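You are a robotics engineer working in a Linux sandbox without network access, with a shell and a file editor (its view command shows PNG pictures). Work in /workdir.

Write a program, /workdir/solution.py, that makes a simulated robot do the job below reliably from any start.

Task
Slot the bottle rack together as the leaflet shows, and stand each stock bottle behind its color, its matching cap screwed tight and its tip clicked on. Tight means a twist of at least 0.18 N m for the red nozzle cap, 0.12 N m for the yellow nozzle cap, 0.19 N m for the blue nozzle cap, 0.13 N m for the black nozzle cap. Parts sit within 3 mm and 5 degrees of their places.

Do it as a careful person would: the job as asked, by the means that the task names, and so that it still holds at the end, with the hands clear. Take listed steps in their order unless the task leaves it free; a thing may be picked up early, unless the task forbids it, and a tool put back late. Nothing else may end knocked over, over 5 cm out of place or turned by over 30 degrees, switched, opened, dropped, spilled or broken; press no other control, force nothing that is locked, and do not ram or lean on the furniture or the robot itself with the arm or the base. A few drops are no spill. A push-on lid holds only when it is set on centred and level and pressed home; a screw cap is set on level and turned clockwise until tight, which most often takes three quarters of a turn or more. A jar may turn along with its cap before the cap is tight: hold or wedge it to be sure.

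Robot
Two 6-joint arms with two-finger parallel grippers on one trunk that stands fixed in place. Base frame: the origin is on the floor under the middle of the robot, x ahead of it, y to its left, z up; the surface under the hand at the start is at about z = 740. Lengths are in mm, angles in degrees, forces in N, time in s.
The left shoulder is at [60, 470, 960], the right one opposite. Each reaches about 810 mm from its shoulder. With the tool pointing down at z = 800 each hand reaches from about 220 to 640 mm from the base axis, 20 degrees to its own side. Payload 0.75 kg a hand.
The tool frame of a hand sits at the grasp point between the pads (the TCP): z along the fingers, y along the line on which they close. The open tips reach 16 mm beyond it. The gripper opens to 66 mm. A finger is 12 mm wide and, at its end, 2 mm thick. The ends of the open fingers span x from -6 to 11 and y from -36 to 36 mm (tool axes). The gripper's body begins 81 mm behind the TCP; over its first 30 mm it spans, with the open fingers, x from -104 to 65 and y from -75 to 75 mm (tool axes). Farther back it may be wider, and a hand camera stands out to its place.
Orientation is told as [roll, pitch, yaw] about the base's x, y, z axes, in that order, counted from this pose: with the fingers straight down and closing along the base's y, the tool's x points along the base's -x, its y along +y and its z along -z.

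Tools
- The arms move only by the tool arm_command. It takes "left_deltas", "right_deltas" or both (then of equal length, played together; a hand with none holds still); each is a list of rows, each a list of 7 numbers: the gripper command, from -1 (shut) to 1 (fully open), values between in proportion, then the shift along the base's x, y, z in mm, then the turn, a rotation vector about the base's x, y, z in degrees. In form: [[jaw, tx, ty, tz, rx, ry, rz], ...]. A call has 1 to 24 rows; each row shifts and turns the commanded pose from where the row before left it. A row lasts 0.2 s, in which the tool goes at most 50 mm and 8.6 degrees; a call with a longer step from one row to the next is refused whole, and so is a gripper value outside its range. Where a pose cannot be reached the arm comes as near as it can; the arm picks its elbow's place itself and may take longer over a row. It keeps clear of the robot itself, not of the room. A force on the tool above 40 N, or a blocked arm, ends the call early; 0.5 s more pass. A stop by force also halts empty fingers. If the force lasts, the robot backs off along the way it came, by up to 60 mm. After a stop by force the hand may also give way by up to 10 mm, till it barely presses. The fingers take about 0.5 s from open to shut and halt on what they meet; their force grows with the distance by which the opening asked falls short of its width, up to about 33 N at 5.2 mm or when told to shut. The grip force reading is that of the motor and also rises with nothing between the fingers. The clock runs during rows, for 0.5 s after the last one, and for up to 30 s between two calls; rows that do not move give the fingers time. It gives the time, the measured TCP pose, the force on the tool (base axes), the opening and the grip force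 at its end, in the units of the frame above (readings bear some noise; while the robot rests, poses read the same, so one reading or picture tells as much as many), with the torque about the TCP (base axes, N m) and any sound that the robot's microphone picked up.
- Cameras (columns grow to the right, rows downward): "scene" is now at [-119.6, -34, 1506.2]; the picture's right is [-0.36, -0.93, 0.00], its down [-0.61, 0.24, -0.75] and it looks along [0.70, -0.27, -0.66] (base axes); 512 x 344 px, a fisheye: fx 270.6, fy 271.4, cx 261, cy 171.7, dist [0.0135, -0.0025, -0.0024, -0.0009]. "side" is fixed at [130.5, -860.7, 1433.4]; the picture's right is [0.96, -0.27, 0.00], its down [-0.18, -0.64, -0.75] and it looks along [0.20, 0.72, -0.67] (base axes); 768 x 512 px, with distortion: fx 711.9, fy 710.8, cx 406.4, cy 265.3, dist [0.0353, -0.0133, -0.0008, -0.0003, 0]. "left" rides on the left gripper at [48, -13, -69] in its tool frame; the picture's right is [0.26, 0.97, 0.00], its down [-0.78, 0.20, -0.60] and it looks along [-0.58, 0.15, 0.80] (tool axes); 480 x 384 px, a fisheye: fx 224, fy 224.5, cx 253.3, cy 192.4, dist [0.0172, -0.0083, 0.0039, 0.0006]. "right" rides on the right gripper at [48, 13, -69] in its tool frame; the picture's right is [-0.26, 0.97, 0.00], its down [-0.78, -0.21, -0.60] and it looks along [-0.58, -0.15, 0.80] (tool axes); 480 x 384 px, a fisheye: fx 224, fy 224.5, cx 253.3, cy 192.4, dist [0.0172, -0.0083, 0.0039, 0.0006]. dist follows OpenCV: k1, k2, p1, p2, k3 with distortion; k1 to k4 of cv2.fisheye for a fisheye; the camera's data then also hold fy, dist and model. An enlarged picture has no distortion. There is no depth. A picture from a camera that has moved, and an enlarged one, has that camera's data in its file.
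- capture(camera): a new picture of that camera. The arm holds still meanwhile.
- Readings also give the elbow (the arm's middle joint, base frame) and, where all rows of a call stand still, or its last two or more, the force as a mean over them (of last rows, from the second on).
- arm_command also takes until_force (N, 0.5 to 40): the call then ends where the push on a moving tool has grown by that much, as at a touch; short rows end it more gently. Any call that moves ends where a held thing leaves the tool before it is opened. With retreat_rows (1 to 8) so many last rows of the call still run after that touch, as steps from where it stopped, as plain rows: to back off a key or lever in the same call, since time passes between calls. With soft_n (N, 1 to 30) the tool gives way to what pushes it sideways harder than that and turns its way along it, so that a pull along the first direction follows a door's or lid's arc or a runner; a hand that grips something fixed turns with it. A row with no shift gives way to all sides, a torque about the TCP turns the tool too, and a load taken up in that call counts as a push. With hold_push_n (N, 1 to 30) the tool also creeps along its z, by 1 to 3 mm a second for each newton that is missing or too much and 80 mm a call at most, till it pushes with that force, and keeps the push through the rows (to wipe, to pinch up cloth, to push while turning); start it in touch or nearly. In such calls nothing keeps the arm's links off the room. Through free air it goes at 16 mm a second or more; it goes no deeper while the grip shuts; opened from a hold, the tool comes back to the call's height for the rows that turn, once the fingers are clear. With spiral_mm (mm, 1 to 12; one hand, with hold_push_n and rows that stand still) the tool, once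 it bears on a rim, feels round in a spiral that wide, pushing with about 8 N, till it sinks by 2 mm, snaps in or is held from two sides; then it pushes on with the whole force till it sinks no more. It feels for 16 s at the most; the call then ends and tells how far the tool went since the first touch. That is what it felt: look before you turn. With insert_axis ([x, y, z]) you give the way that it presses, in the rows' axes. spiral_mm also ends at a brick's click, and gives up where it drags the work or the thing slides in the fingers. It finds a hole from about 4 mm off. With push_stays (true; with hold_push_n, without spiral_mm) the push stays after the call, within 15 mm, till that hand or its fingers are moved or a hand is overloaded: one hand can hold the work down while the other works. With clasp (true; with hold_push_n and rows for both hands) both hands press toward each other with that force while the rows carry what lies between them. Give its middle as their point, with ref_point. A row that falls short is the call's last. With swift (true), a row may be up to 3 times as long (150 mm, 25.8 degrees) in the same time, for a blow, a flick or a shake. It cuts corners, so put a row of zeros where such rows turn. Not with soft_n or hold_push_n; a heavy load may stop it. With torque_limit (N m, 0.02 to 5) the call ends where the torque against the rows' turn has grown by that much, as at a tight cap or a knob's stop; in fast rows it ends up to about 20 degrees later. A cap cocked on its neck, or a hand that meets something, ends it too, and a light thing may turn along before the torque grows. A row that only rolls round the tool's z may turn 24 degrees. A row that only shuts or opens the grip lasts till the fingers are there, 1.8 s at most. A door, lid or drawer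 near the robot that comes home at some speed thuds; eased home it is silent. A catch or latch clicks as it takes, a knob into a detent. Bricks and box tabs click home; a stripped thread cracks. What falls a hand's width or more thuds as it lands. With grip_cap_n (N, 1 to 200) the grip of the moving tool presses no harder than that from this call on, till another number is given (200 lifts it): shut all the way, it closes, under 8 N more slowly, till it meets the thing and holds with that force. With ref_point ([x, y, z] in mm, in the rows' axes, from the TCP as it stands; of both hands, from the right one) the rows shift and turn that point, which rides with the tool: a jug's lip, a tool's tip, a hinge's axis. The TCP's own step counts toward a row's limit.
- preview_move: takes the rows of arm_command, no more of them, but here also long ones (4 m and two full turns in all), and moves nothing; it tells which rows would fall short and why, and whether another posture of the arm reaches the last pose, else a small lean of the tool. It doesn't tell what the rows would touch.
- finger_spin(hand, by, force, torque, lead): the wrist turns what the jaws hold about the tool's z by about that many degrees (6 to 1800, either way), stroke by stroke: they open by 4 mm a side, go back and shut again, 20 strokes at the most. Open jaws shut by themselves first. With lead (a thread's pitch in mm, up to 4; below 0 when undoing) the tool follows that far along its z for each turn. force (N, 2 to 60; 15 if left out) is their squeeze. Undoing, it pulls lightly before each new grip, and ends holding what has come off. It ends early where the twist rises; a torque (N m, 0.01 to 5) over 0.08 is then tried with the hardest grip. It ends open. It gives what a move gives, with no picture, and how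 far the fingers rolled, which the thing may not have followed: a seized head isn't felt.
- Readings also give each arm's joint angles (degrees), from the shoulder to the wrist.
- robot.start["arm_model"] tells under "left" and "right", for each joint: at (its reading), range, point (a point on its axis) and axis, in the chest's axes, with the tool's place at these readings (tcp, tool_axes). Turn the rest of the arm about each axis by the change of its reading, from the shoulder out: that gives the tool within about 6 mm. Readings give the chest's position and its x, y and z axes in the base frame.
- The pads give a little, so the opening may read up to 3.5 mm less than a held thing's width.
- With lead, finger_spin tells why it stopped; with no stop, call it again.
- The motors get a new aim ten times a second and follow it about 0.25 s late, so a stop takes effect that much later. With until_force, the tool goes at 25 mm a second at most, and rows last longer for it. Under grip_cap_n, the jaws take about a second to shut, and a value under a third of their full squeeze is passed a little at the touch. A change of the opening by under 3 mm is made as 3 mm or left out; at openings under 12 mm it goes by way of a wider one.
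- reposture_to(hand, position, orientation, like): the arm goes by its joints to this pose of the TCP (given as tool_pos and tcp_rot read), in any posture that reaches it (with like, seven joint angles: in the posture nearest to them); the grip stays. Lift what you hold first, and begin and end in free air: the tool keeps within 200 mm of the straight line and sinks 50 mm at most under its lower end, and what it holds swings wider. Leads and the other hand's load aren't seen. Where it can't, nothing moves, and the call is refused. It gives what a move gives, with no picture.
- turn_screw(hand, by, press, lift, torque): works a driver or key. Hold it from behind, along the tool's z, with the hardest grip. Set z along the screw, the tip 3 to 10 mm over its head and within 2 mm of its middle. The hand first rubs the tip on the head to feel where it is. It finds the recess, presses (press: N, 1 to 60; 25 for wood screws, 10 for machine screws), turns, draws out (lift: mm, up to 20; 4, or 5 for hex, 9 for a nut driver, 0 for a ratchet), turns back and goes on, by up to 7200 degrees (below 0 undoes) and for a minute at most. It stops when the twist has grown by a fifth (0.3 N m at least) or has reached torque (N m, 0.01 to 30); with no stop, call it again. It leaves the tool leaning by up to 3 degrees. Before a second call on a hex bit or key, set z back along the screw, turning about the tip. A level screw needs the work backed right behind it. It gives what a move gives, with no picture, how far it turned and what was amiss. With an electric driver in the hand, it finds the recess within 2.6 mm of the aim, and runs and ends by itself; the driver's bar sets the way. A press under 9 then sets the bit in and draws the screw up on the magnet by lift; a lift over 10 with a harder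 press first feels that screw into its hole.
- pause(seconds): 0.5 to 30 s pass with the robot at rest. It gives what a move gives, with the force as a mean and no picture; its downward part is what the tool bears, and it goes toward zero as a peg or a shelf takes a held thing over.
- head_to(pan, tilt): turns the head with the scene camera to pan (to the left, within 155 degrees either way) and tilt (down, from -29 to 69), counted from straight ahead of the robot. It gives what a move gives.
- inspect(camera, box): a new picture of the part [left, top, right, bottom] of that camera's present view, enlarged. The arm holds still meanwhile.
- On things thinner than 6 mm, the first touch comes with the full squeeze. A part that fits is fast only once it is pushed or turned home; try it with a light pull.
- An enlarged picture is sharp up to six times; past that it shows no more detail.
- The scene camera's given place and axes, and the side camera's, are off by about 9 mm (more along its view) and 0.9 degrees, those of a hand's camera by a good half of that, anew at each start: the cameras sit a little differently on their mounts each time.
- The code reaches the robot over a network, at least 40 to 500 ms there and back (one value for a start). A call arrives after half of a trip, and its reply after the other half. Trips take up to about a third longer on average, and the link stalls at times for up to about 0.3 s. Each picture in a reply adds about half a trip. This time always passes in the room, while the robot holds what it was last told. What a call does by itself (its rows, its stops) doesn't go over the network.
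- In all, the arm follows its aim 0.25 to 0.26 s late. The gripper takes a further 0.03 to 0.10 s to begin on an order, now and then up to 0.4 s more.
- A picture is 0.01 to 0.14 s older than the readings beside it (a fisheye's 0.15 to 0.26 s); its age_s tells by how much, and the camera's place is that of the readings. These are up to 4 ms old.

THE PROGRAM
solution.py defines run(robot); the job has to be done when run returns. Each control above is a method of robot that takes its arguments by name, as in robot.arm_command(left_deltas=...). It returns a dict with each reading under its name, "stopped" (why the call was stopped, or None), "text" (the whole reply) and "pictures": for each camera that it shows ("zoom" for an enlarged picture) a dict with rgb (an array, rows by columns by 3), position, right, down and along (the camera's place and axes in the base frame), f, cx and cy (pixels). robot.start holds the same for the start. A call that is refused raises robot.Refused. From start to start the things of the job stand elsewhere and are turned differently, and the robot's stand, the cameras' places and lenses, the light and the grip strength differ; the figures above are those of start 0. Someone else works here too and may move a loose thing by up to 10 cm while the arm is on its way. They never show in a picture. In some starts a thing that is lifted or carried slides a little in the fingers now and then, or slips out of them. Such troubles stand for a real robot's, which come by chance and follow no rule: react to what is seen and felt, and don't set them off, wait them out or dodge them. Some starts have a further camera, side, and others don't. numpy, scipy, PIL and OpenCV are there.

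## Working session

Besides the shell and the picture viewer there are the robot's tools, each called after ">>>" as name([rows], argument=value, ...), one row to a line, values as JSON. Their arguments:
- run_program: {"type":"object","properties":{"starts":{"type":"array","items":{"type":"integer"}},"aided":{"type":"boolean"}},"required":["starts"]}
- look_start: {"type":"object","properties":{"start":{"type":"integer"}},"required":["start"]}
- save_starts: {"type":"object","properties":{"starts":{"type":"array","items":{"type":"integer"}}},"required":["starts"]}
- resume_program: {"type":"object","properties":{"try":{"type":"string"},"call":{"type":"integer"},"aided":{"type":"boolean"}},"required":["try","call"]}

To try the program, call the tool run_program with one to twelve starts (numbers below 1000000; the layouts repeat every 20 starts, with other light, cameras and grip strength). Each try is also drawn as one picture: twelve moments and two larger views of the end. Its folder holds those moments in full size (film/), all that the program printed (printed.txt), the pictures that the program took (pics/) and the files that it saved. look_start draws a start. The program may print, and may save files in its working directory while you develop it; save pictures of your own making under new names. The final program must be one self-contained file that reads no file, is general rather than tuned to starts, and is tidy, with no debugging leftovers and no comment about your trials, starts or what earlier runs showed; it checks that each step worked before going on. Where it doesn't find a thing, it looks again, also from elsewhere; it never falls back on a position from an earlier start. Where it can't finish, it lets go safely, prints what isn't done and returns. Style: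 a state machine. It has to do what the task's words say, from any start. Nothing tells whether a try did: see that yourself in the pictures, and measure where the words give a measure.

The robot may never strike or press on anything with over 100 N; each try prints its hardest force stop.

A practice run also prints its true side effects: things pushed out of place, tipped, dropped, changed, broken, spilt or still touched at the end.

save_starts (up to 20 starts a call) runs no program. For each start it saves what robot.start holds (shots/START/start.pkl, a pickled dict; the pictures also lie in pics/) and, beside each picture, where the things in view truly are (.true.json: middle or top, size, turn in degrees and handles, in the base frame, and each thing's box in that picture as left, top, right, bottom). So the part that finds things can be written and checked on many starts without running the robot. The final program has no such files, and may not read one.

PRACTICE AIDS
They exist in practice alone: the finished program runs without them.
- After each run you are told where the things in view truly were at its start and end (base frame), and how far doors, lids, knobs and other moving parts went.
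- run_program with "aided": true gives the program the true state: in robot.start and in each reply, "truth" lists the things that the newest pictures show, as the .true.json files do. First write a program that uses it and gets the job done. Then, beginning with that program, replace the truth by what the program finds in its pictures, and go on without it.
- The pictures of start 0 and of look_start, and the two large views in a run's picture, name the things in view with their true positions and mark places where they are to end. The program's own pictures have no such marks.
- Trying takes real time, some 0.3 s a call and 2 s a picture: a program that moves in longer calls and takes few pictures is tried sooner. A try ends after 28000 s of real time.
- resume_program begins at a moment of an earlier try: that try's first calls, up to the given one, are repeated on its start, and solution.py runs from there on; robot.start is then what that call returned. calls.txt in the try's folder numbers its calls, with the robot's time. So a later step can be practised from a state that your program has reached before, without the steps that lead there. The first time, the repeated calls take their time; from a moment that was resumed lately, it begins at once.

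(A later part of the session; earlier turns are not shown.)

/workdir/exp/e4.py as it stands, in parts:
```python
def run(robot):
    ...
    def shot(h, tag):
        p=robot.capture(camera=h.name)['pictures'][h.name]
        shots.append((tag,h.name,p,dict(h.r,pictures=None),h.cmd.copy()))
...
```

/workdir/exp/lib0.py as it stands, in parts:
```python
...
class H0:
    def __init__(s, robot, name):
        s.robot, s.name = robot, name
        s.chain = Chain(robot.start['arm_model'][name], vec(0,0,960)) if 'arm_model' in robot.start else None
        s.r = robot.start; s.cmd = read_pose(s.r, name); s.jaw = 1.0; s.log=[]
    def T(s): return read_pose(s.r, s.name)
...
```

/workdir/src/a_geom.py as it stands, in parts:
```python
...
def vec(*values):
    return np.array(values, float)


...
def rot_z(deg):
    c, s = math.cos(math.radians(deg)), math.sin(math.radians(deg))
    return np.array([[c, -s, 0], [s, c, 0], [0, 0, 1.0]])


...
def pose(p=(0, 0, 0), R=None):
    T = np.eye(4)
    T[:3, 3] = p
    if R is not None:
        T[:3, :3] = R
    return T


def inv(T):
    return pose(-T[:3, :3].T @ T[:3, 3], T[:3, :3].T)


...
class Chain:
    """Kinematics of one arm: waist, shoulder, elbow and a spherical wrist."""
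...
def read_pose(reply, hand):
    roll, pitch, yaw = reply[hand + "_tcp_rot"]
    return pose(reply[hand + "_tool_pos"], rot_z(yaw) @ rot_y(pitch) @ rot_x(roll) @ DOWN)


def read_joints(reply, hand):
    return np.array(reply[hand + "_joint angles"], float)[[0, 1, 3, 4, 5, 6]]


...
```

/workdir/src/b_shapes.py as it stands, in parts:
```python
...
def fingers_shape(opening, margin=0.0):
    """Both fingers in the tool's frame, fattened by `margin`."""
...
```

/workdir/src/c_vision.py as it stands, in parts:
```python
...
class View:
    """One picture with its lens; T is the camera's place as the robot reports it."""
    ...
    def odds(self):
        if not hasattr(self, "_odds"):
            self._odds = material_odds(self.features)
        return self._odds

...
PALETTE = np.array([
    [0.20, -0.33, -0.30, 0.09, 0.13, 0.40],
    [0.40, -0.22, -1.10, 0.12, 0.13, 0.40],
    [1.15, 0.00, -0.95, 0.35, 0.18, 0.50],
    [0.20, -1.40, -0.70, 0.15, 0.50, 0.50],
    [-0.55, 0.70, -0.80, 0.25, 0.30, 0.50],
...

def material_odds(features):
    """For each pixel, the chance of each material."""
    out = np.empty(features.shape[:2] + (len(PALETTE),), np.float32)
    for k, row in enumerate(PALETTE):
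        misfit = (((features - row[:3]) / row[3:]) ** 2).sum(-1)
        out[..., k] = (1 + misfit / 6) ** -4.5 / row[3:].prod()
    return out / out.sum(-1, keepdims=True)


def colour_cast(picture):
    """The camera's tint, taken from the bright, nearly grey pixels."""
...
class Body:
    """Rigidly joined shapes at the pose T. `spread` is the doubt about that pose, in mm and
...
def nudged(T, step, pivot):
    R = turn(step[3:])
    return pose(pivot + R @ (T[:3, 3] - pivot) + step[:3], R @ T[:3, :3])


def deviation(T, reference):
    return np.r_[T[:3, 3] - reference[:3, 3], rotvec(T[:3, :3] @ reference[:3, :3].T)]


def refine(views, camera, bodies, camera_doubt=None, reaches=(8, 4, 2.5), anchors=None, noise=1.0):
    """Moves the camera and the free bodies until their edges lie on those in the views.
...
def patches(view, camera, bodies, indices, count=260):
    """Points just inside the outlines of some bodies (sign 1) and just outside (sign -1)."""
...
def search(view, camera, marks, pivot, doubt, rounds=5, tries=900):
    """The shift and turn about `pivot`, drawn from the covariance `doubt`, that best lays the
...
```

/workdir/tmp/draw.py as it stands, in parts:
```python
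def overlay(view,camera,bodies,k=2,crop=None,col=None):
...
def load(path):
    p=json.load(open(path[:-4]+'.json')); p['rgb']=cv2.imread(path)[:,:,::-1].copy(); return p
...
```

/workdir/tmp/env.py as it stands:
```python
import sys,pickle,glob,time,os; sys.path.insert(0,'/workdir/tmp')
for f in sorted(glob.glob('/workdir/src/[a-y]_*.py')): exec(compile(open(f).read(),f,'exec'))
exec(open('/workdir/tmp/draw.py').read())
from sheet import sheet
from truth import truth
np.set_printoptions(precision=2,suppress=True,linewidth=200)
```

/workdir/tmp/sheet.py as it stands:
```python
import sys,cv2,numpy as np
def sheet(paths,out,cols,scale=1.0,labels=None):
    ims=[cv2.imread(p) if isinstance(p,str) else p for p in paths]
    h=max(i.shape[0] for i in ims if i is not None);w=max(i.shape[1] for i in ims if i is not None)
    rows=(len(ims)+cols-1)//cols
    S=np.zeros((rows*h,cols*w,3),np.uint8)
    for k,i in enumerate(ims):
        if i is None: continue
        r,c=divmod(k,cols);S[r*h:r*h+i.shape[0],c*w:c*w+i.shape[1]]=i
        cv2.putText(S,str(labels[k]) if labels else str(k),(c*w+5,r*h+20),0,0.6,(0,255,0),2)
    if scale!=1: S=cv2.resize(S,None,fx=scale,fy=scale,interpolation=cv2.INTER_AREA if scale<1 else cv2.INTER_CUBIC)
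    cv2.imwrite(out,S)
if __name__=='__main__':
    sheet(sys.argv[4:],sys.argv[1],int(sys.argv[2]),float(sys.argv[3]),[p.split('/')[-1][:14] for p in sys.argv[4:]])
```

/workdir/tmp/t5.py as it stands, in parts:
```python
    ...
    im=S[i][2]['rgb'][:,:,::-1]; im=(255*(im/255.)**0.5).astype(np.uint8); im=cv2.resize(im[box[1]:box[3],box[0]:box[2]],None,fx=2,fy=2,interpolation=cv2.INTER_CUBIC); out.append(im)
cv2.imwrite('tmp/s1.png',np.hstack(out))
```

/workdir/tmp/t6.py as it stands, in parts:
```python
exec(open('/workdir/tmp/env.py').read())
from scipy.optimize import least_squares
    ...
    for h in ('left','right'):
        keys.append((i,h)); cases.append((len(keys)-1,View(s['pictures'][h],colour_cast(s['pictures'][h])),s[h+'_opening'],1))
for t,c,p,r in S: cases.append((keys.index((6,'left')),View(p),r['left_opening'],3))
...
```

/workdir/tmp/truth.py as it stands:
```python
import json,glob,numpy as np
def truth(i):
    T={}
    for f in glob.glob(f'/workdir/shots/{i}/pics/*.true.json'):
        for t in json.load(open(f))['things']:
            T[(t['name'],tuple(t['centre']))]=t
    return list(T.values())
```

>>> run_program(starts=[13,3,0], aided=true)

```text
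start 13: the program ran to its end; ended at 236 s after 114 calls; force stops 0; side effects: none; picture: runs/010_start13/film.png
truly, at the start (base frame, mm): bottle rack base middle [344.0, -10.0, 771.0], turned 37.0 degrees; labeled front rail middle [375.0, 411.0, 773.0], turned -2.0 degrees; slotted divider middle [298.0, 344.0, 774.0], turned -92.0 degrees; slotted divider middle [296.0, 289.0, 774.0], turned -92.0 degrees; slotted divider middle [294.0, 234.0, 774.0], turned -92.0 degrees; slotted divider middle [447.0, 314.0, 774.0], turned -92.0 degrees; slotted divider middle [445.0, 259.0, 774.0], turned -92.0 degrees; red stock bottle middle [510.0, -235.0, 801.0], turned -88.0 degrees; yellow stock bottle middle [425.0, -239.0, 801.0], turned -88.0 degrees; blue stock bottle middle [514.0, -335.0, 801.0], turned -88.0 degrees; black stock bottle middle [429.0, -339.0, 801.0], turned -88.0 degrees; red nozzle cap middle [331.0, -262.0, 765.0], turned -88.0 degrees; red nozzle tip middle [255.0, -385.0, 757.0], turned -88.0 degrees; yellow nozzle cap middle [335.0, -382.0, 765.0], turned -88.0 degrees; yellow nozzle tip middle [253.0, -325.0, 757.0], turned -88.0 degrees; blue nozzle cap middle [329.0, -202.0, 765.0], turned -88.0 degrees
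truly, at the end (base frame, mm): bottle rack base middle [344.0, -10.0, 771.0], turned 37.0 degrees; labeled front rail middle [375.0, 411.0, 773.0], turned -2.0 degrees; slotted divider middle [298.0, 344.0, 774.0], turned -92.0 degrees; slotted divider middle [296.0, 289.0, 774.0], turned -92.0 degrees; slotted divider middle [294.0, 234.0, 774.0], turned -92.0 degrees; slotted divider middle [447.0, 314.0, 774.0], turned -92.0 degrees; slotted divider middle [445.0, 259.0, 774.0], turned -92.0 degrees; red stock bottle middle [510.0, -235.0, 801.0], turned -88.0 degrees; yellow stock bottle middle [425.0, -239.0, 801.0], turned -88.0 degrees; blue stock bottle middle [514.0, -335.0, 801.0], turned -88.0 degrees; black stock bottle middle [429.0, -339.0, 801.0], turned -88.0 degrees; red nozzle cap middle [331.0, -262.0, 765.0], turned -88.0 degrees; red nozzle tip middle [255.0, -385.0, 757.0], turned -88.0 degrees; yellow nozzle cap middle [335.0, -382.0, 765.0], turned -88.0 degrees; yellow nozzle tip middle [253.0, -325.0, 757.0], turned -88.0 degrees; blue nozzle cap middle [329.0, -202.0, 765.0], turned -88.0 degrees
1798172873.0170844

start 3: the program ran to its end; ended at 205 s after 114 calls; force stops 0; side effects: none; picture: runs/010_start3/film.png
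truly, at the start (base frame, mm): bottle rack base middle [333.0, 15.0, 771.0], turned -142.0 degrees; labeled front rail middle [381.0, 473.0, 773.0], turned -5.0 degrees; slotted divider middle [300.0, 410.0, 774.0], turned -95.0 degrees; slotted divider middle [295.0, 355.0, 774.0], turned -95.0 degrees; slotted divider middle [290.0, 300.0, 774.0], turned -95.0 degrees; slotted divider middle [447.0, 371.0, 774.0], turned -95.0 degrees; slotted divider middle [442.0, 316.0, 774.0], turned -95.0 degrees; red stock bottle middle [515.0, -280.0, 801.0], turned -95.0 degrees; yellow stock bottle middle [431.0, -272.0, 801.0], turned -95.0 degrees; blue stock bottle middle [506.0, -380.0, 801.0], turned -95.0 degrees; black stock bottle middle [421.0, -372.0, 801.0], turned -95.0 degrees; red nozzle cap middle [334.0, -283.0, 765.0], turned -95.0 degrees; red nozzle tip middle [242.0, -408.0, 754.0], turned -166.0 degrees; yellow nozzle cap middle [323.0, -403.0, 765.0], turned -95.0 degrees; yellow nozzle tip middle [249.0, -335.0, 757.0], turned -95.0 degrees; blue nozzle cap middle [340.0, -223.0, 765.0], turned -95.0 degrees
truly, at the end (base frame, mm): bottle rack base middle [333.0, 15.0, 771.0], turned -142.0 degrees; labeled front rail middle [381.0, 473.0, 773.0], turned -5.0 degrees; slotted divider middle [300.0, 410.0, 774.0], turned -95.0 degrees; slotted divider middle [295.0, 355.0, 774.0], turned -95.0 degrees; slotted divider middle [290.0, 300.0, 774.0], turned -95.0 degrees; slotted divider middle [447.0, 371.0, 774.0], turned -95.0 degrees; slotted divider middle [442.0, 316.0, 774.0], turned -95.0 degrees; red stock bottle middle [515.0, -280.0, 801.0], turned -95.0 degrees; yellow stock bottle middle [431.0, -272.0, 801.0], turned -95.0 degrees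; blue stock bottle middle [506.0, -380.0, 801.0], turned -95.0 degrees; black stock bottle middle [421.0, -372.0, 801.0], turned -95.0 degrees; red nozzle cap middle [334.0, -283.0, 765.0], turned -95.0 degrees; red nozzle tip middle [242.0, -408.0, 754.0], turned -166.0 degrees; yellow nozzle cap middle [323.0, -403.0, 765.0], turned -95.0 degrees; yellow nozzle tip middle [249.0, -335.0, 757.0], turned -95.0 degrees; blue nozzle cap middle [340.0, -223.0, 765.0], turned -95.0 degrees
1798172862.3942204

start 0: the program ran to its end; ended at 248 s after 115 calls; force stops 0; side effects: none; picture: runs/010_start0/film.png
truly, at the start (base frame, mm): bottle rack base middle [397.0, -34.0, 771.0], turned -54.0 degrees; labeled front rail middle [409.0, 375.0, 773.0], turned 1.0 degrees; slotted divider middle [336.0, 303.0, 774.0], turned -89.0 degrees; slotted divider middle [337.0, 248.0, 774.0], turned -89.0 degrees; slotted divider middle [338.0, 193.0, 774.0], turned -89.0 degrees; slotted divider middle [486.0, 282.0, 774.0], turned -89.0 degrees; slotted divider middle [488.0, 227.0, 774.0], turned -89.0 degrees; red stock bottle middle [500.0, -289.0, 801.0], turned -85.0 degrees; yellow stock bottle middle [415.0, -297.0, 801.0], turned -85.0 degrees; blue stock bottle middle [509.0, -388.0, 801.0], turned -85.0 degrees; black stock bottle middle [422.0, -387.0, 801.0], turned 175.0 degrees; red nozzle cap middle [322.0, -325.0, 765.0], turned -85.0 degrees; red nozzle tip middle [254.0, -452.0, 757.0], turned -85.0 degrees; yellow nozzle cap middle [333.0, -445.0, 765.0], turned -85.0 degrees; yellow nozzle tip middle [248.0, -392.0, 757.0], turned -85.0 degrees; blue nozzle cap middle [317.0, -265.0, 765.0], turned -85.0 degrees
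truly, at the end (base frame, mm): bottle rack base middle [397.0, -34.0, 771.0], turned -54.0 degrees; labeled front rail middle [409.0, 375.0, 773.0], turned 1.0 degrees; slotted divider middle [336.0, 303.0, 774.0], turned -89.0 degrees; slotted divider middle [337.0, 248.0, 774.0], turned -89.0 degrees; slotted divider middle [338.0, 193.0, 774.0], turned -89.0 degrees; slotted divider middle [486.0, 282.0, 774.0], turned -89.0 degrees; slotted divider middle [488.0, 227.0, 774.0], turned -89.0 degrees; red stock bottle middle [500.0, -289.0, 801.0], turned -85.0 degrees; yellow stock bottle middle [415.0, -297.0, 801.0], turned -85.0 degrees; blue stock bottle middle [509.0, -388.0, 801.0], turned -85.0 degrees; black stock bottle middle [422.0, -387.0, 801.0], turned 175.0 degrees; red nozzle cap middle [322.0, -325.0, 765.0], turned -85.0 degrees; red nozzle tip middle [254.0, -452.0, 757.0], turned -85.0 degrees; yellow nozzle cap middle [333.0, -445.0, 765.0], turned -85.0 degrees; yellow nozzle tip middle [248.0, -392.0, 757.0], turned -85.0 degrees; blue nozzle cap middle [317.0, -265.0, 765.0], turned -85.0 degrees
1798172880.7555513
```

```bash
cd /workdir && cat > tmp/k1.py <<'E'
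exec(open('/workdir/tmp/env.py').read())
out={}
for st in (13,3,0):
    B,S,shots=pickle.load(open(f'runs/010_start{st}/e4.pkl','rb'))
    Tb=pose((*B['centre'][:2],740),rot_z(B['yaw']))
    for h in ('left','right'):
        cast=colour_cast(S['pictures'][h]); nom=inv(read_pose(S,h))@View(S['pictures'][h]).T
        mine=[s for s in shots if s[1]==h]
        # mount
        ms=[]
        for tag,_,p,r,cmd in mine[:6]:
            v=View(p,cast); b=Body(fingers_shape(round(r[h+'_opening'],1)),np.eye(4),[.01]*6); D=np.diag([3.5,3.5,3.5,.35,.35,.35])**2
            s,q=search(v,nom,patches(v,nom,[b],[0]),nom[:3,3],D,rounds=6); c=inv(nudged(np.eye(4),s,nom[:3,3]))@nom
            c,cov=refine([v],c,[b],D,anchors=[nom,np.eye(4)],reaches=(6,3,2)); ms.append(deviation(c,nom)); 
        print(st,h,'mount',np.median(ms,0),np.std(ms,0),round(b.agreement,2),np.sqrt(np.diag(cov)))
        M=nudged(nom,np.median(ms,0),nom[:3,3]); rows=[]; ims=[]
        for tag,_,p,r,cmd in mine:
            v=View(p,cast); T=read_pose(r,h); c=T@M
            bs=[Body(BASE,Tb,[.01]*6),Body(fingers_shape(round(r[h+'_opening'],1),1.0),T,rides=True)]
            D=np.diag([9,9,9,3,3,3.])**2
            s,q=search(v,c,patches(v,c,bs,[0]),T[:3,3],D,rounds=7); c2=inv(nudged(np.eye(4),s,T[:3,3]))@c; bs[1].T=c2@inv(M)
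            c2,cov=refine([v],c2,bs,D*9)
            e=deviation(c2@inv(M),T); rows.append((tag,read_joints(r,h),T,c2@inv(M),cov,bs[0].agreement,cmd))
            ims.append(overlay(v,c2,bs,1))
        out[st,h]=(rows,Chain(S['arm_model'][h],vec(0,0,960)))
        if st==13:
            for r in rows: print(r[0].ljust(7),r[1].round(0),deviation(r[3],r[2]).round(1),round(r[5],2),np.sqrt(np.diag(r[4])).round(1))
            if h=='left': sheet(ims[:12],'tmp/s1.png',4,.8)
pickle.dump({k:v[0] for k,v in out.items()},open('tmp/k1.pkl','wb'))
E
python tmp/k1.py
```

```text
13 left mount [-6.22 -2.7   4.43 -0.15 -0.26  0.3 ] [0.04 0.05 0.06 0.02 0.02 0.02] 0.99 [0.22 0.31 0.31 0.18 0.21 0.14]
far     [60. 38. 59.  0. 85. 41.] [-0.5 -2.2 -2.2 -0.3 -0.5 -2. ] 0.95 [0.6 0.5 0.3 0.1 0.1 0.1]
far     [55. 44. 50.  0. 88. 28.] [-0.5 -1.7 -1.6 -0.2 -0.5 -2.1] 0.97 [0.6 0.5 0.2 0.1 0.1 0.1]
far     [  65.   34.   70.   -9.   65. -140.] [-2.6 -2.3 -1.4  0.5 -0.9 -2.1] 0.92 [0.5 0.5 0.2 0.1 0.1 0.1]
far     [56. 38. 58.  0. 86. 46.] [-1.4 -2.3 -1.5  0.  -0.7 -1.9] 0.97 [0.7 0.6 0.3 0.1 0.2 0.1]
back1   [55. 40. 57.  0. 86. 47.] [-1.3 -2.  -1.7 -0.  -0.7 -2. ] 0.96 [0.6 0.5 0.3 0.1 0.2 0.1]
back-1  [55. 38. 57.  0. 86. 46.] [-0.9 -2.2 -1.8 -0.1 -0.7 -1.9] 0.96 [0.7 0.6 0.3 0.1 0.2 0.1]
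far     [57. 38. 69. -3. 60. 54.] [-1.5 -1.4 -0.3  0.2 -1.2 -2. ] 0.97 [0.5 0.4 0.3 0.1 0.2 0.1]
far     [55. 40. 55.  0. 87. 61.] [-1.  -1.5 -1.3 -0.2 -0.6 -2. ] 1.0 [0.8 0.7 0.4 0.2 0.2 0.1]
far     [ 62.  49.  45.  -0.  87. -39.] [-1.7 -1.9 -2.2 -0.4 -0.9 -2. ] 0.95 [0.4 0.4 0.2 0.1 0.1 0.1]
far     [ 68.  20. 104.  -7.  23. -90.] [-2.5 -1.6 -0.4  0.1 -1.4 -1.9] 0.87 [0.5 0.4 0.3 0.1 0.1 0.1]
back1   [ 69.  20. 105.  -8.  23. -89.] [-1.9 -1.6  0.3  0.2 -1.2 -1.9] 0.84 [0.5 0.4 0.3 0.1 0.1 0.1]
back-1  [ 68.  18. 105.  -8.  23. -90.] [-2.5 -1.8 -0.   0.3 -1.4 -1.7] 0.86 [0.6 0.4 0.4 0.1 0.2 0.1]
far     [  51.   21.   96.   34.   42. -120.] [-0.5 -0.7  0.3 -0.1 -1.8 -1.1] 0.87 [0.7 0.5 0.8 0.2 0.2 0.1]
far     [ 65.  38.  58.   0.  85. -84.] [-1.8 -2.5 -2.5 -0.5 -0.5 -1.9] 0.96 [0.9 0.8 0.5 0.2 0.2 0.1]
far     [ 56.  43.  53.   0.  85. 144.] [-1.4 -0.7 -1.6 -0.3 -0.5 -1.9] 0.95 [0.5 0.8 0.2 0.2 0.1 0.1]
far     [53. 47. 43.  0. 92. 80.] [-1.  -1.  -1.3 -0.2 -0.5 -2. ] 0.98 [1.1 0.8 0.5 0.2 0.3 0.1]
back1   [53. 48. 43.  0. 92. 80.] [-0.6 -1.3 -0.1 -0.5 -0.8 -2. ] 0.96 [0.9 0.7 0.4 0.2 0.2 0.1]
back-1  [53. 46. 43.  0. 92. 79.] [-0.9 -0.9 -1.7 -0.2 -0.5 -1.9] 0.97 [1.1 0.8 0.5 0.2 0.3 0.1]
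far     [ 68.  26.  90. -26.  37. -89.] [-3.2 -2.1 -1.1  0.6 -1.  -2. ] 0.88 [0.6 0.5 0.2 0.1 0.1 0.1]
far     [51. 42. 60. -0. 80. 88.] [-0.4 -0.8 -0.9 -0.3 -0.4 -2. ] 0.97 [0.7 0.6 0.3 0.2 0.2 0.1]
far     [ 46.  19. 103.  40.  45.  -5.] [ 0.8 -0.6 -0.3  0.2 -1.6 -1.3] 0.86 [0.5 0.4 0.4 0.1 0.1 0.1]
far     [ 51.  41.  63.  11.  67. 117.] [-0.6 -0.9 -1.1  0.  -1.  -1.8] 0.94 [0.5 0.5 0.2 0.2 0.1 0.1]
back1   [ 51.  42.  62.  11.  67. 117.] [-0.9 -0.9 -0.6  0.1 -0.9 -1.8] 0.94 [0.4 0.5 0.2 0.1 0.1 0.1]
back-1  [ 51.  41.  62.  11.  67. 117.] [-0.6 -0.9 -0.9  0.1 -0.9 -1.7] 0.95 [0.5 0.6 0.2 0.2 0.1 0.1]
13 right mount [ 0.2   1.75 -1.31 -0.2  -0.13  0.36] [0.03 0.04 0.11 0.03 0.03 0.03] 0.74 [0.27 0.42 0.4  0.2  0.24 0.18]
far     [58. 39. 57.  0. 85. 20.] [-9.3 11.1  2.7 -2.  -0.1 -2.2] 0.78 [0.9 0.8 0.4 0.2 0.2 0.1]
far     [ 62.  28.  82. -10.  60.  90.] [-6.4  3.9  1.3 -0.7  0.3 -2.9] 0.64 [0.7 0.7 0.4 0.2 0.2 0.1]
far     [ 64.  49.  42.  -0.  90. -87.] [-10.   10.6  -1.4  -2.6  -0.4  -1.7] 0.78 [0.6 0.6 0.2 0.1 0.2 0.1]
far     [  61.   40.   58.   -0.   84. -135.] [-13.8  11.2   2.1  -2.6  -1.5  -1.8] 0.7 [1.  1.  0.5 0.2 0.3 0.1]
back1   [  61.   40.   59.   -0.   84. -135.] [-11.    7.2   3.2  -1.3  -0.6  -1.6] 0.65 [1.  1.  0.4 0.2 0.2 0.1]
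back-1  [  60.   38.   59.   -0.   84. -136.] [-18.6 -16.2  16.8   6.7  -2.8  -1.2] 0.57 [1.5 1.5 0.4 0.3 0.3 0.1]
far     [ 61.  41.  59.   0.  82. 109.] [ 0.4 -1.3  3.6  1.3  2.8 -2.3] 0.68 [0.6 0.6 0.3 0.1 0.2 0.1]
far     [ 78.  16. 109. -43.  46. -51.] [-0.1 -4.9  0.2  0.6  2.3 -3.3] 0.76 [0.8 1.  0.6 0.3 0.2 0.1]
far     [59. 32. 81.  5. 55. 65.] [ 1.3 -1.6  4.3  1.7  2.8 -3. ] 0.93 [0.4 0.4 0.2 0.1 0.1 0.1]
far     [ 62.  20.  96. -10.  32.  47.] [ 1.5 -4.8  2.3  1.9  2.5 -3. ] 0.79 [0.8 0.6 0.7 0.2 0.2 0.1]
back1   [ 62.  20.  97. -10.  33.  46.] [ 2.5 -4.5  2.8  1.9  2.8 -3. ] 0.78 [0.7 0.5 0.7 0.1 0.2 0.1]
back-1  [ 62.  18.  96. -10.  32.  46.] [ 1.8 -4.4  1.2  1.8  2.6 -2.8] 0.71 [1.  0.7 0.9 0.2 0.3 0.1]
far     [55. 33. 74. -4. 60. 55.] [ 0.1 -2.6  2.9  2.2  2.4 -2.7] 0.94 [0.7 0.6 0.4 0.2 0.2 0.1]
far     [  75.   15.  110.  -35.   32. -105.] [-6.7  5.3 -5.8 -2.7 -1.  -3.3] 0.58 [0.9 0.8 0.7 0.2 0.2 0.1]
far     [ 56.  42.  59.  10.  69. -56.] [-1.2  4.8  6.3  0.   2.3 -3.8] 0.72 [0.8 0.7 0.4 0.2 0.2 0.1]
far     [ 42.  13. 116.  40.  27.  59.] [ 8.1 -0.5  6.4  2.6  4.1 -2.6] 0.62 [1.  0.9 0.6 0.3 0.2 0.1]
back1   [ 42.  13. 116.  39.  27.  59.] [ 9.8 -3.6  5.7  3.4  4.9 -3.1] 0.57 [1.  0.9 0.6 0.3 0.2 0.1]
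back-1  [ 41.  12. 115.  39.  28.  59.] [ 8.3 -1.7  5.8  3.1  4.3 -2.7] 0.65 [1.1 1.  0.6 0.3 0.2 0.1]
far     [  64.   20.   95.   -0.   51. -116.] [-2.3 -2.5  3.4  1.4  2.2 -1.6] 0.77 [1.2 0.9 0.3 0.2 0.3 0.1]
far     [ 45.  20.  93.  14.  60. 102.] [-3.6  6.2  4.7  1.4  1.7 -2.7] 0.64 [1.2 1.3 0.4 0.3 0.3 0.2]
far     [ 53.  47.  47.   0.  88. -28.] [-9.1 12.7 10.5 -2.9 -0.6 -1.8] 0.65 [0.9 1.  0.3 0.2 0.2 0.1]
far     [ 72.  33.  80. -11.  58. -54.] [-0.2 -3.1  3.   1.3  2.8 -3. ] 0.76 [0.3 0.4 0.3 0.1 0.1 0.1]
back1   [ 72.  33.  81. -11.  58. -54.] [-0.2 -2.8  2.9  1.3  2.8 -3. ] 0.74 [0.3 0.4 0.3 0.1 0.1 0.1]
back-1  [ 72.  32.  80. -11.  58. -55.] [-0.3 -3.4  2.4  1.3  3.  -3.1] 0.74 [0.4 0.4 0.3 0.1 0.1 0.1]
3 left mount [-7.33 -3.53 11.37 -0.1  -0.46 -0.2 ] [0.01 0.04 0.05 0.02 0.01 0.02] 1.0 [0.18 0.27 0.28 0.16 0.19 0.13]
3 right mount [-1.45 -1.22  3.12  0.07  0.01  0.32] [0.08 0.03 0.07 0.02 0.06 0.02] 0.83 [0.24 0.38 0.35 0.19 0.23 0.17]
0 left mount [ 3.1   0.76  1.33 -0.54  0.06 -0.07] [0.03 0.11 0.04 0.05 0.02 0.03] 0.88 [0.26 0.42 0.37 0.2  0.24 0.18]
0 right mount [ 2.2   1.   -0.61  0.06 -0.39  0.15] [0.04 0.05 0.05 0.02 0.02 0.02] 0.98 [0.27 0.41 0.37 0.19 0.24 0.18]
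```

```bash
cd /workdir && sed -i "s/if h=='left': sheet/if h=='right': print(cast); sheet/; s/for st in (13,3,0)/for st in (13,)/; s/^pickle.dump.*//; s/for r in rows: print.*/pass/" tmp/k1.py && python tmp/k1.py
```

```text
13 left mount [-6.22 -2.7   4.43 -0.15 -0.26  0.3 ] [0.04 0.05 0.06 0.02 0.02 0.02] 0.99 [0.22 0.31 0.31 0.18 0.21 0.14]
13 right mount [ 0.2   1.75 -1.31 -0.2  -0.13  0.36] [0.03 0.04 0.11 0.03 0.03 0.03] 0.74 [0.27 0.42 0.4  0.2  0.24 0.18]
[ 0.05 -0.12]
```

View /workdir/tmp/s1.png

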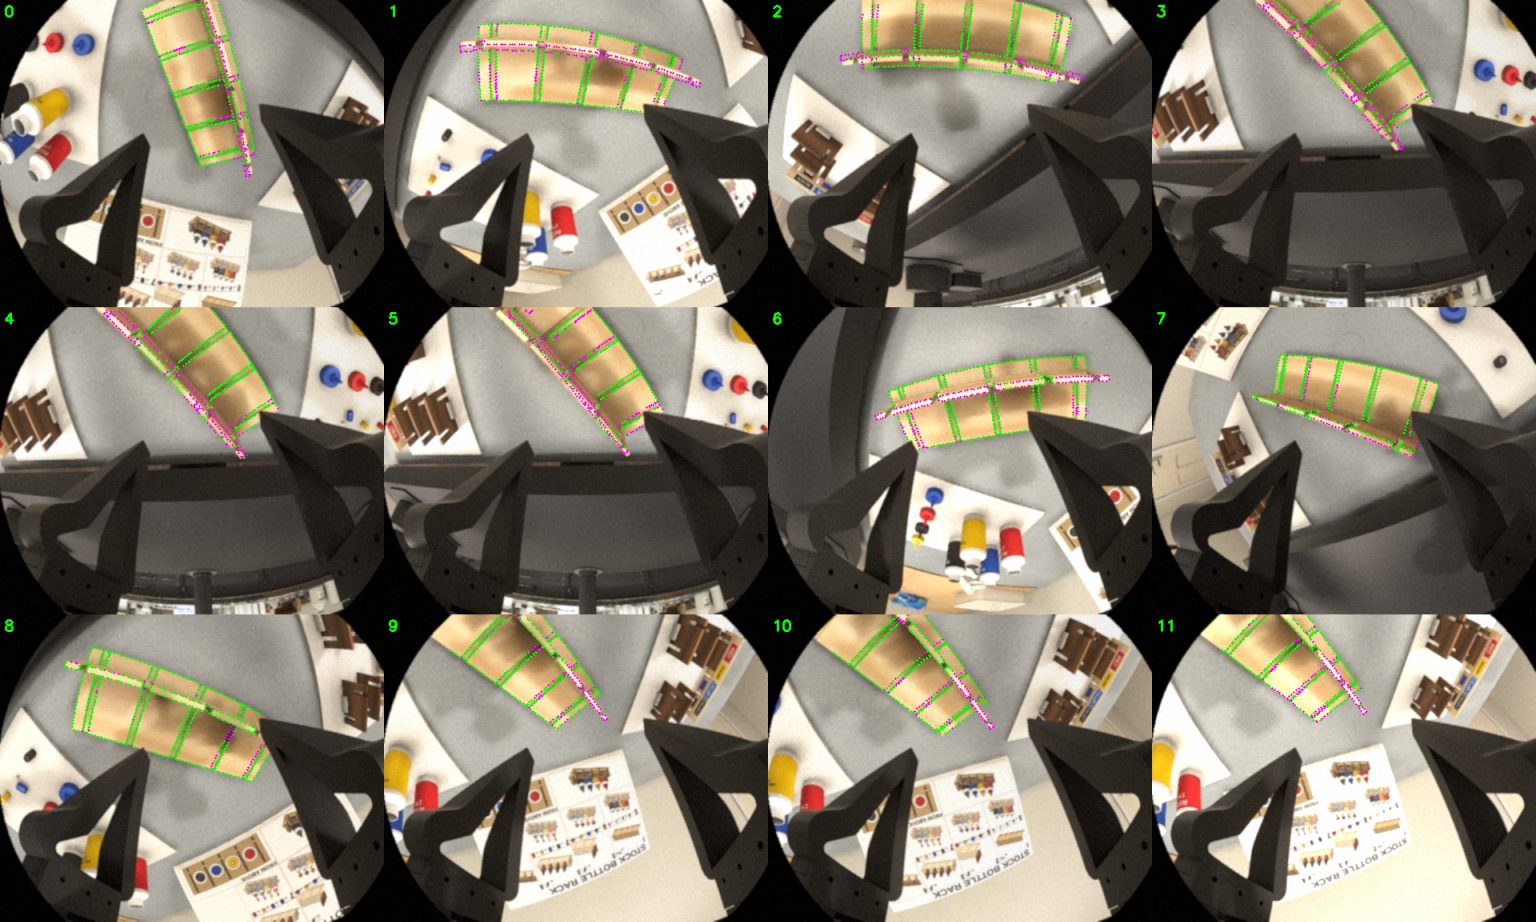

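```bash
cd /workdir && cat tmp/plot.py && cat > tmp/k2.py <<'E'
exec(open('/workdir/tmp/env.py').read())
B,S,shots=pickle.load(open(f'runs/010_start13/e4.pkl','rb'))
p=[s for s in shots if s[1]=='right'][6][2]
im=p['rgb']; cv2.imwrite('tmp/s1.png',cv2.resize(im[40:220,100:470,::-1],None,fx=4,fy=4,interpolation=cv2.INTER_CUBIC))
for v in range(55,165,3): print(v,im[v,300],im[v,225])
E
python tmp/k2.py
```

```text
import numpy as np,cv2
COL=[(200,0,0),(0,0,220),(0,150,0),(200,0,200),(0,150,200),(0,0,0)]
def panel(series,w=600,h=170,title='',line=True):
    im=np.full((h,w,3),255,np.uint8)
    series=[(np.arange(len(s)),np.asarray(s,float)) if not isinstance(s,tuple) else (np.asarray(s[0],float),np.asarray(s[1],float)) for s in series]
    X=np.concatenate([s[0] for s in series]);Y=np.concatenate([s[1] for s in series])
    x0,x1,y0,y1=np.nanmin(X),np.nanmax(X)+1e-9,np.nanmin(Y),np.nanmax(Y)+1e-9
    f=lambda x,y:(int(45+(x-x0)/(x1-x0)*(w-55)),int(h-16-(y-y0)/(y1-y0)*(h-26)))
    if y0<0<y1: cv2.line(im,f(x0,0),f(x1,0),(200,200,200))
    if x0<0<x1: cv2.line(im,f(0,y0),f(0,y1),(200,200,200))
    for k,(x,y) in enumerate(series):
        P=[f(a,b) for a,b in zip(x,y) if np.isfinite(b)]
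        for p in P: cv2.circle(im,p,2,COL[k%6],-1)
        if line:
            for a,b in zip(P,P[1:]): cv2.line(im,a,b,COL[k%6],1,cv2.LINE_AA)
    for t,p in [('%.3g'%y1,(0,14)),('%.3g'%y0,(0,h-16)),('%.3g'%x0,(45,h-2)),('%.3g'%x1,(w-45,h-2)),(title,(w//2-40,12))]: cv2.putText(im,t,p,0,0.4,(0,0,0),1,cv2.LINE_AA)
    return im
def grid(ps,cols,out):
    while len(ps)%cols: ps.append(np.full_like(ps[0],255))
    cv2.imwrite(out,np.vstack([np.hstack(ps[i:i+cols]) for i in range(0,len(ps),cols)]))
55 [175 170 159] [214 207 198]
58 [149 145 135] [213 207 197]
61 [133 130 118] [209 204 197]
64 [128 124 112] [211 206 194]
67 [145 123  93] [210 203 192]
70 [197 155 102] [212 206 195]
73 [190 150  99] [199 195 185]
76 [191 154 104] [186 183 170]
79 [193 158 112] [180 175 164]
82 [187 154 109] [220 188 148]
85 [202 163 112] [248 204 149]
88 [217 171 118] [254 216 160]
91 [217 169 113] [252 213 161]
94 [248 209 151] [240 204 153]
97 [255 226 166] [241 201 151]
100 [250 212 160] [217 173 120]
103 [132 104  67] [221 175 118]
106 [129  97  61] [223 180 121]
109 [133  98  64] [255 246 196]
112 [138 101  65] [255 255 215]
115 [148 113  73] [246 231 184]
118 [153 117  74] [142 110  74]
121 [163 126  82] [149 116  80]
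124 [166 130  84] [155 123  85]
127 [181 143  97] [161 128  86]
130 [207 169 119] [155 119  80]
133 [229 190 139] [167 129  86]
136 [252 212 154] [198 160 111]
139 [253 214 156] [234 191 140]
142 [254 214 155] [242 200 147]
145 [255 209 148] [252 211 152]
148 [239 188 129] [255 210 154]
151 [245 194 132] [255 212 152]
154 [252 206 145] [252 206 142]
157 [209 180 135] [248 197 132]
160 [136 130 118] [252 200 132]
163 [153 151 139] [254 202 138]
```

View /workdir/tmp/s1.png

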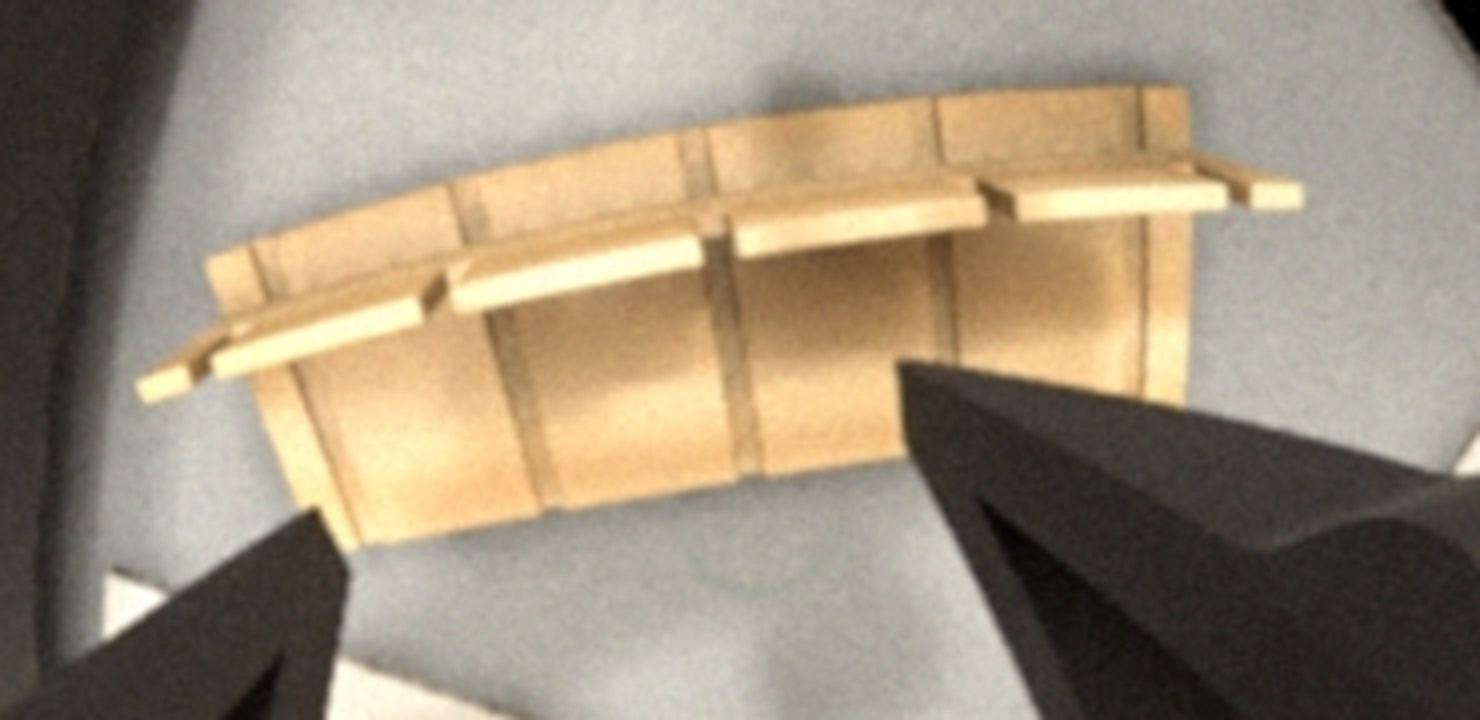

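```bash
cd /workdir && python - <<'E'
s=open('src/c_vision.py').read()
s=s.replace("self._odds = material_odds(self.features)","self._odds = material_odds(self.features, self.tones > 246)")
s=s.replace('''def material_odds(features):
    """For each pixel, the chance of each material."""
    out = np.empty(features.shape[:2] + (len(PALETTE),), np.float32)
    for k, row in enumerate(PALETTE):
        misfit = (((features - row[:3]) / row[3:]) ** 2).sum(-1)
        out[..., k] = (1 + misfit / 6) ** -4.5 / row[3:].prod()
''','''def material_odds(features, burnt):
    """For each pixel, the chance of each material; a burnt-out channel gives only a bound."""
    out = np.empty(features.shape[:2] + (len(PALETTE),), np.float32)
    glare = np.nonzero(burnt.any(-1))
    red, green, blue = burnt[glare].T
    may_be_higher, may_be_lower = np.c_[red, blue, red & False], np.c_[green, green, red | True]
    for k, row in enumerate(PALETTE):
        miss = (features - row[:3]) / row[3:]
        out[..., k] = (1 + (miss ** 2).sum(-1) / 6) ** -4.5 / row[3:].prod()
        miss = miss[glare]
        miss = np.where(np.where(miss < 0, may_be_higher, may_be_lower), 0.3 * miss, miss)
        out[..., k][glare] = (1 + (miss ** 2).sum(-1) / 6) ** -4.5 * (1.0 if k in (PINE, WHITE) else 0.1)
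''')
open('src/c_vision.py','w').write(s)
s=open('tmp/k1.py').read()
s=s.replace("for st in (13,)","for st in (13,3,0)")
s=s.replace("""            s,q=search(v,c,patches(v,c,bs,[0]),T[:3,3],D,rounds=7); c2=inv(nudged(np.eye(4),s,T[:3,3]))@c; bs[1].T=c2@inv(M)
            c2,cov=refine([v],c2,bs,D*9)
""","""            s,q=search(v,c,patches(v,c,bs,[0]),T[:3,3],D,rounds=7); c2=inv(nudged(np.eye(4),s,T[:3,3]))@c
            best=None
            for c0 in [c2,c]+[nudged(T,deviation(x[3],x[2]),T[:3,3])@M for x in sorted(rows,key=lambda x:-x[5])[:2]]:
                bs[1].T=c0@inv(M); cc,cv_=refine([v],c0,bs,D*9,reaches=(10,6,4,2.5))
                if best is None or bs[0].agreement>best[0]: best=(bs[0].agreement,cc,cv_)
                if best[0]>.93: break
            bs[0].agreement,c2,cov=best
""")
s=s.replace("            for r in rows: pass","")
s=s.replace("        if st==13:","        print(np.array([r[5] for r in rows]))\n        if st==13:")
s+="pickle.dump({k:v[0] for k,v in out.items()},open('tmp/k1.pkl','wb'))\n"
open('tmp/k1.py','w').write(s)
E
python tmp/k1.py
```

```text
13 left mount [-6.22 -2.71  4.43 -0.15 -0.26  0.3 ] [0.04 0.05 0.06 0.02 0.02 0.02] 0.99 [0.22 0.31 0.31 0.18 0.21 0.14]
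[0.95 0.98 0.96 0.97 0.97 0.97 0.97 1.   0.95 0.87 0.85 0.87 0.88 0.97 0.96 0.98 0.96 0.98 0.95 0.97 0.86 0.94 0.94 0.94]
13 right mount [ 0.2   1.75 -1.31 -0.2  -0.13  0.36] [0.03 0.04 0.11 0.03 0.03 0.03] 0.75 [0.27 0.42 0.4  0.2  0.24 0.18]
[0.89 0.94 0.93 0.71 0.82 0.85 0.93 0.92 0.93 0.89 0.85 0.89 0.94 0.81 0.88 0.78 0.77 0.67 0.78 0.69 0.84 0.9  0.9  0.93]
[ 0.05 -0.12]
3 left mount [-7.33 -3.53 11.37 -0.1  -0.46 -0.2 ] [0.01 0.04 0.05 0.02 0.01 0.02] 1.0 [0.18 0.27 0.28 0.16 0.19 0.13]
[0.88 0.92 0.95 0.89 0.91 0.9  0.9  0.97 0.93 0.91 0.91 0.9  0.84 0.93 0.92 0.98 0.98 0.98 0.96 0.92 0.98 0.85 0.88 0.84]
3 right mount [-1.45 -1.22  3.12  0.07  0.01  0.32] [0.08 0.03 0.07 0.02 0.06 0.02] 0.83 [0.24 0.38 0.35 0.19 0.23 0.17]
[0.95 0.95 0.93 0.99 0.98 0.98 0.97 0.94 0.94 0.94 0.92 0.94 0.98 0.96 0.98 0.83 0.83 0.84 0.98 0.89 0.94 0.97 0.96 0.97]
0 left mount [ 3.1   0.75  1.33 -0.54  0.06 -0.07] [0.03 0.11 0.04 0.05 0.02 0.03] 0.88 [0.26 0.42 0.37 0.2  0.24 0.18]
[0.98 0.93 0.94 0.93 0.91 0.92 0.96 0.94 0.96 0.95 0.93 0.95 0.91 0.94 0.97 0.86 0.91 0.92 0.94 0.93 0.95 0.91 0.92 0.92]
0 right mount [ 2.2   1.   -0.61  0.06 -0.39  0.15] [0.04 0.05 0.05 0.02 0.02 0.02] 0.98 [0.27 0.41 0.37 0.19 0.24 0.18]
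[0.87 0.94 0.97 0.93 0.9  0.95 0.9  0.98 0.88 0.87 0.86 0.88 0.79 0.89 0.94 0.96 0.91 0.98 0.94 0.95 0.9  0.85 0.84 0.86]
```

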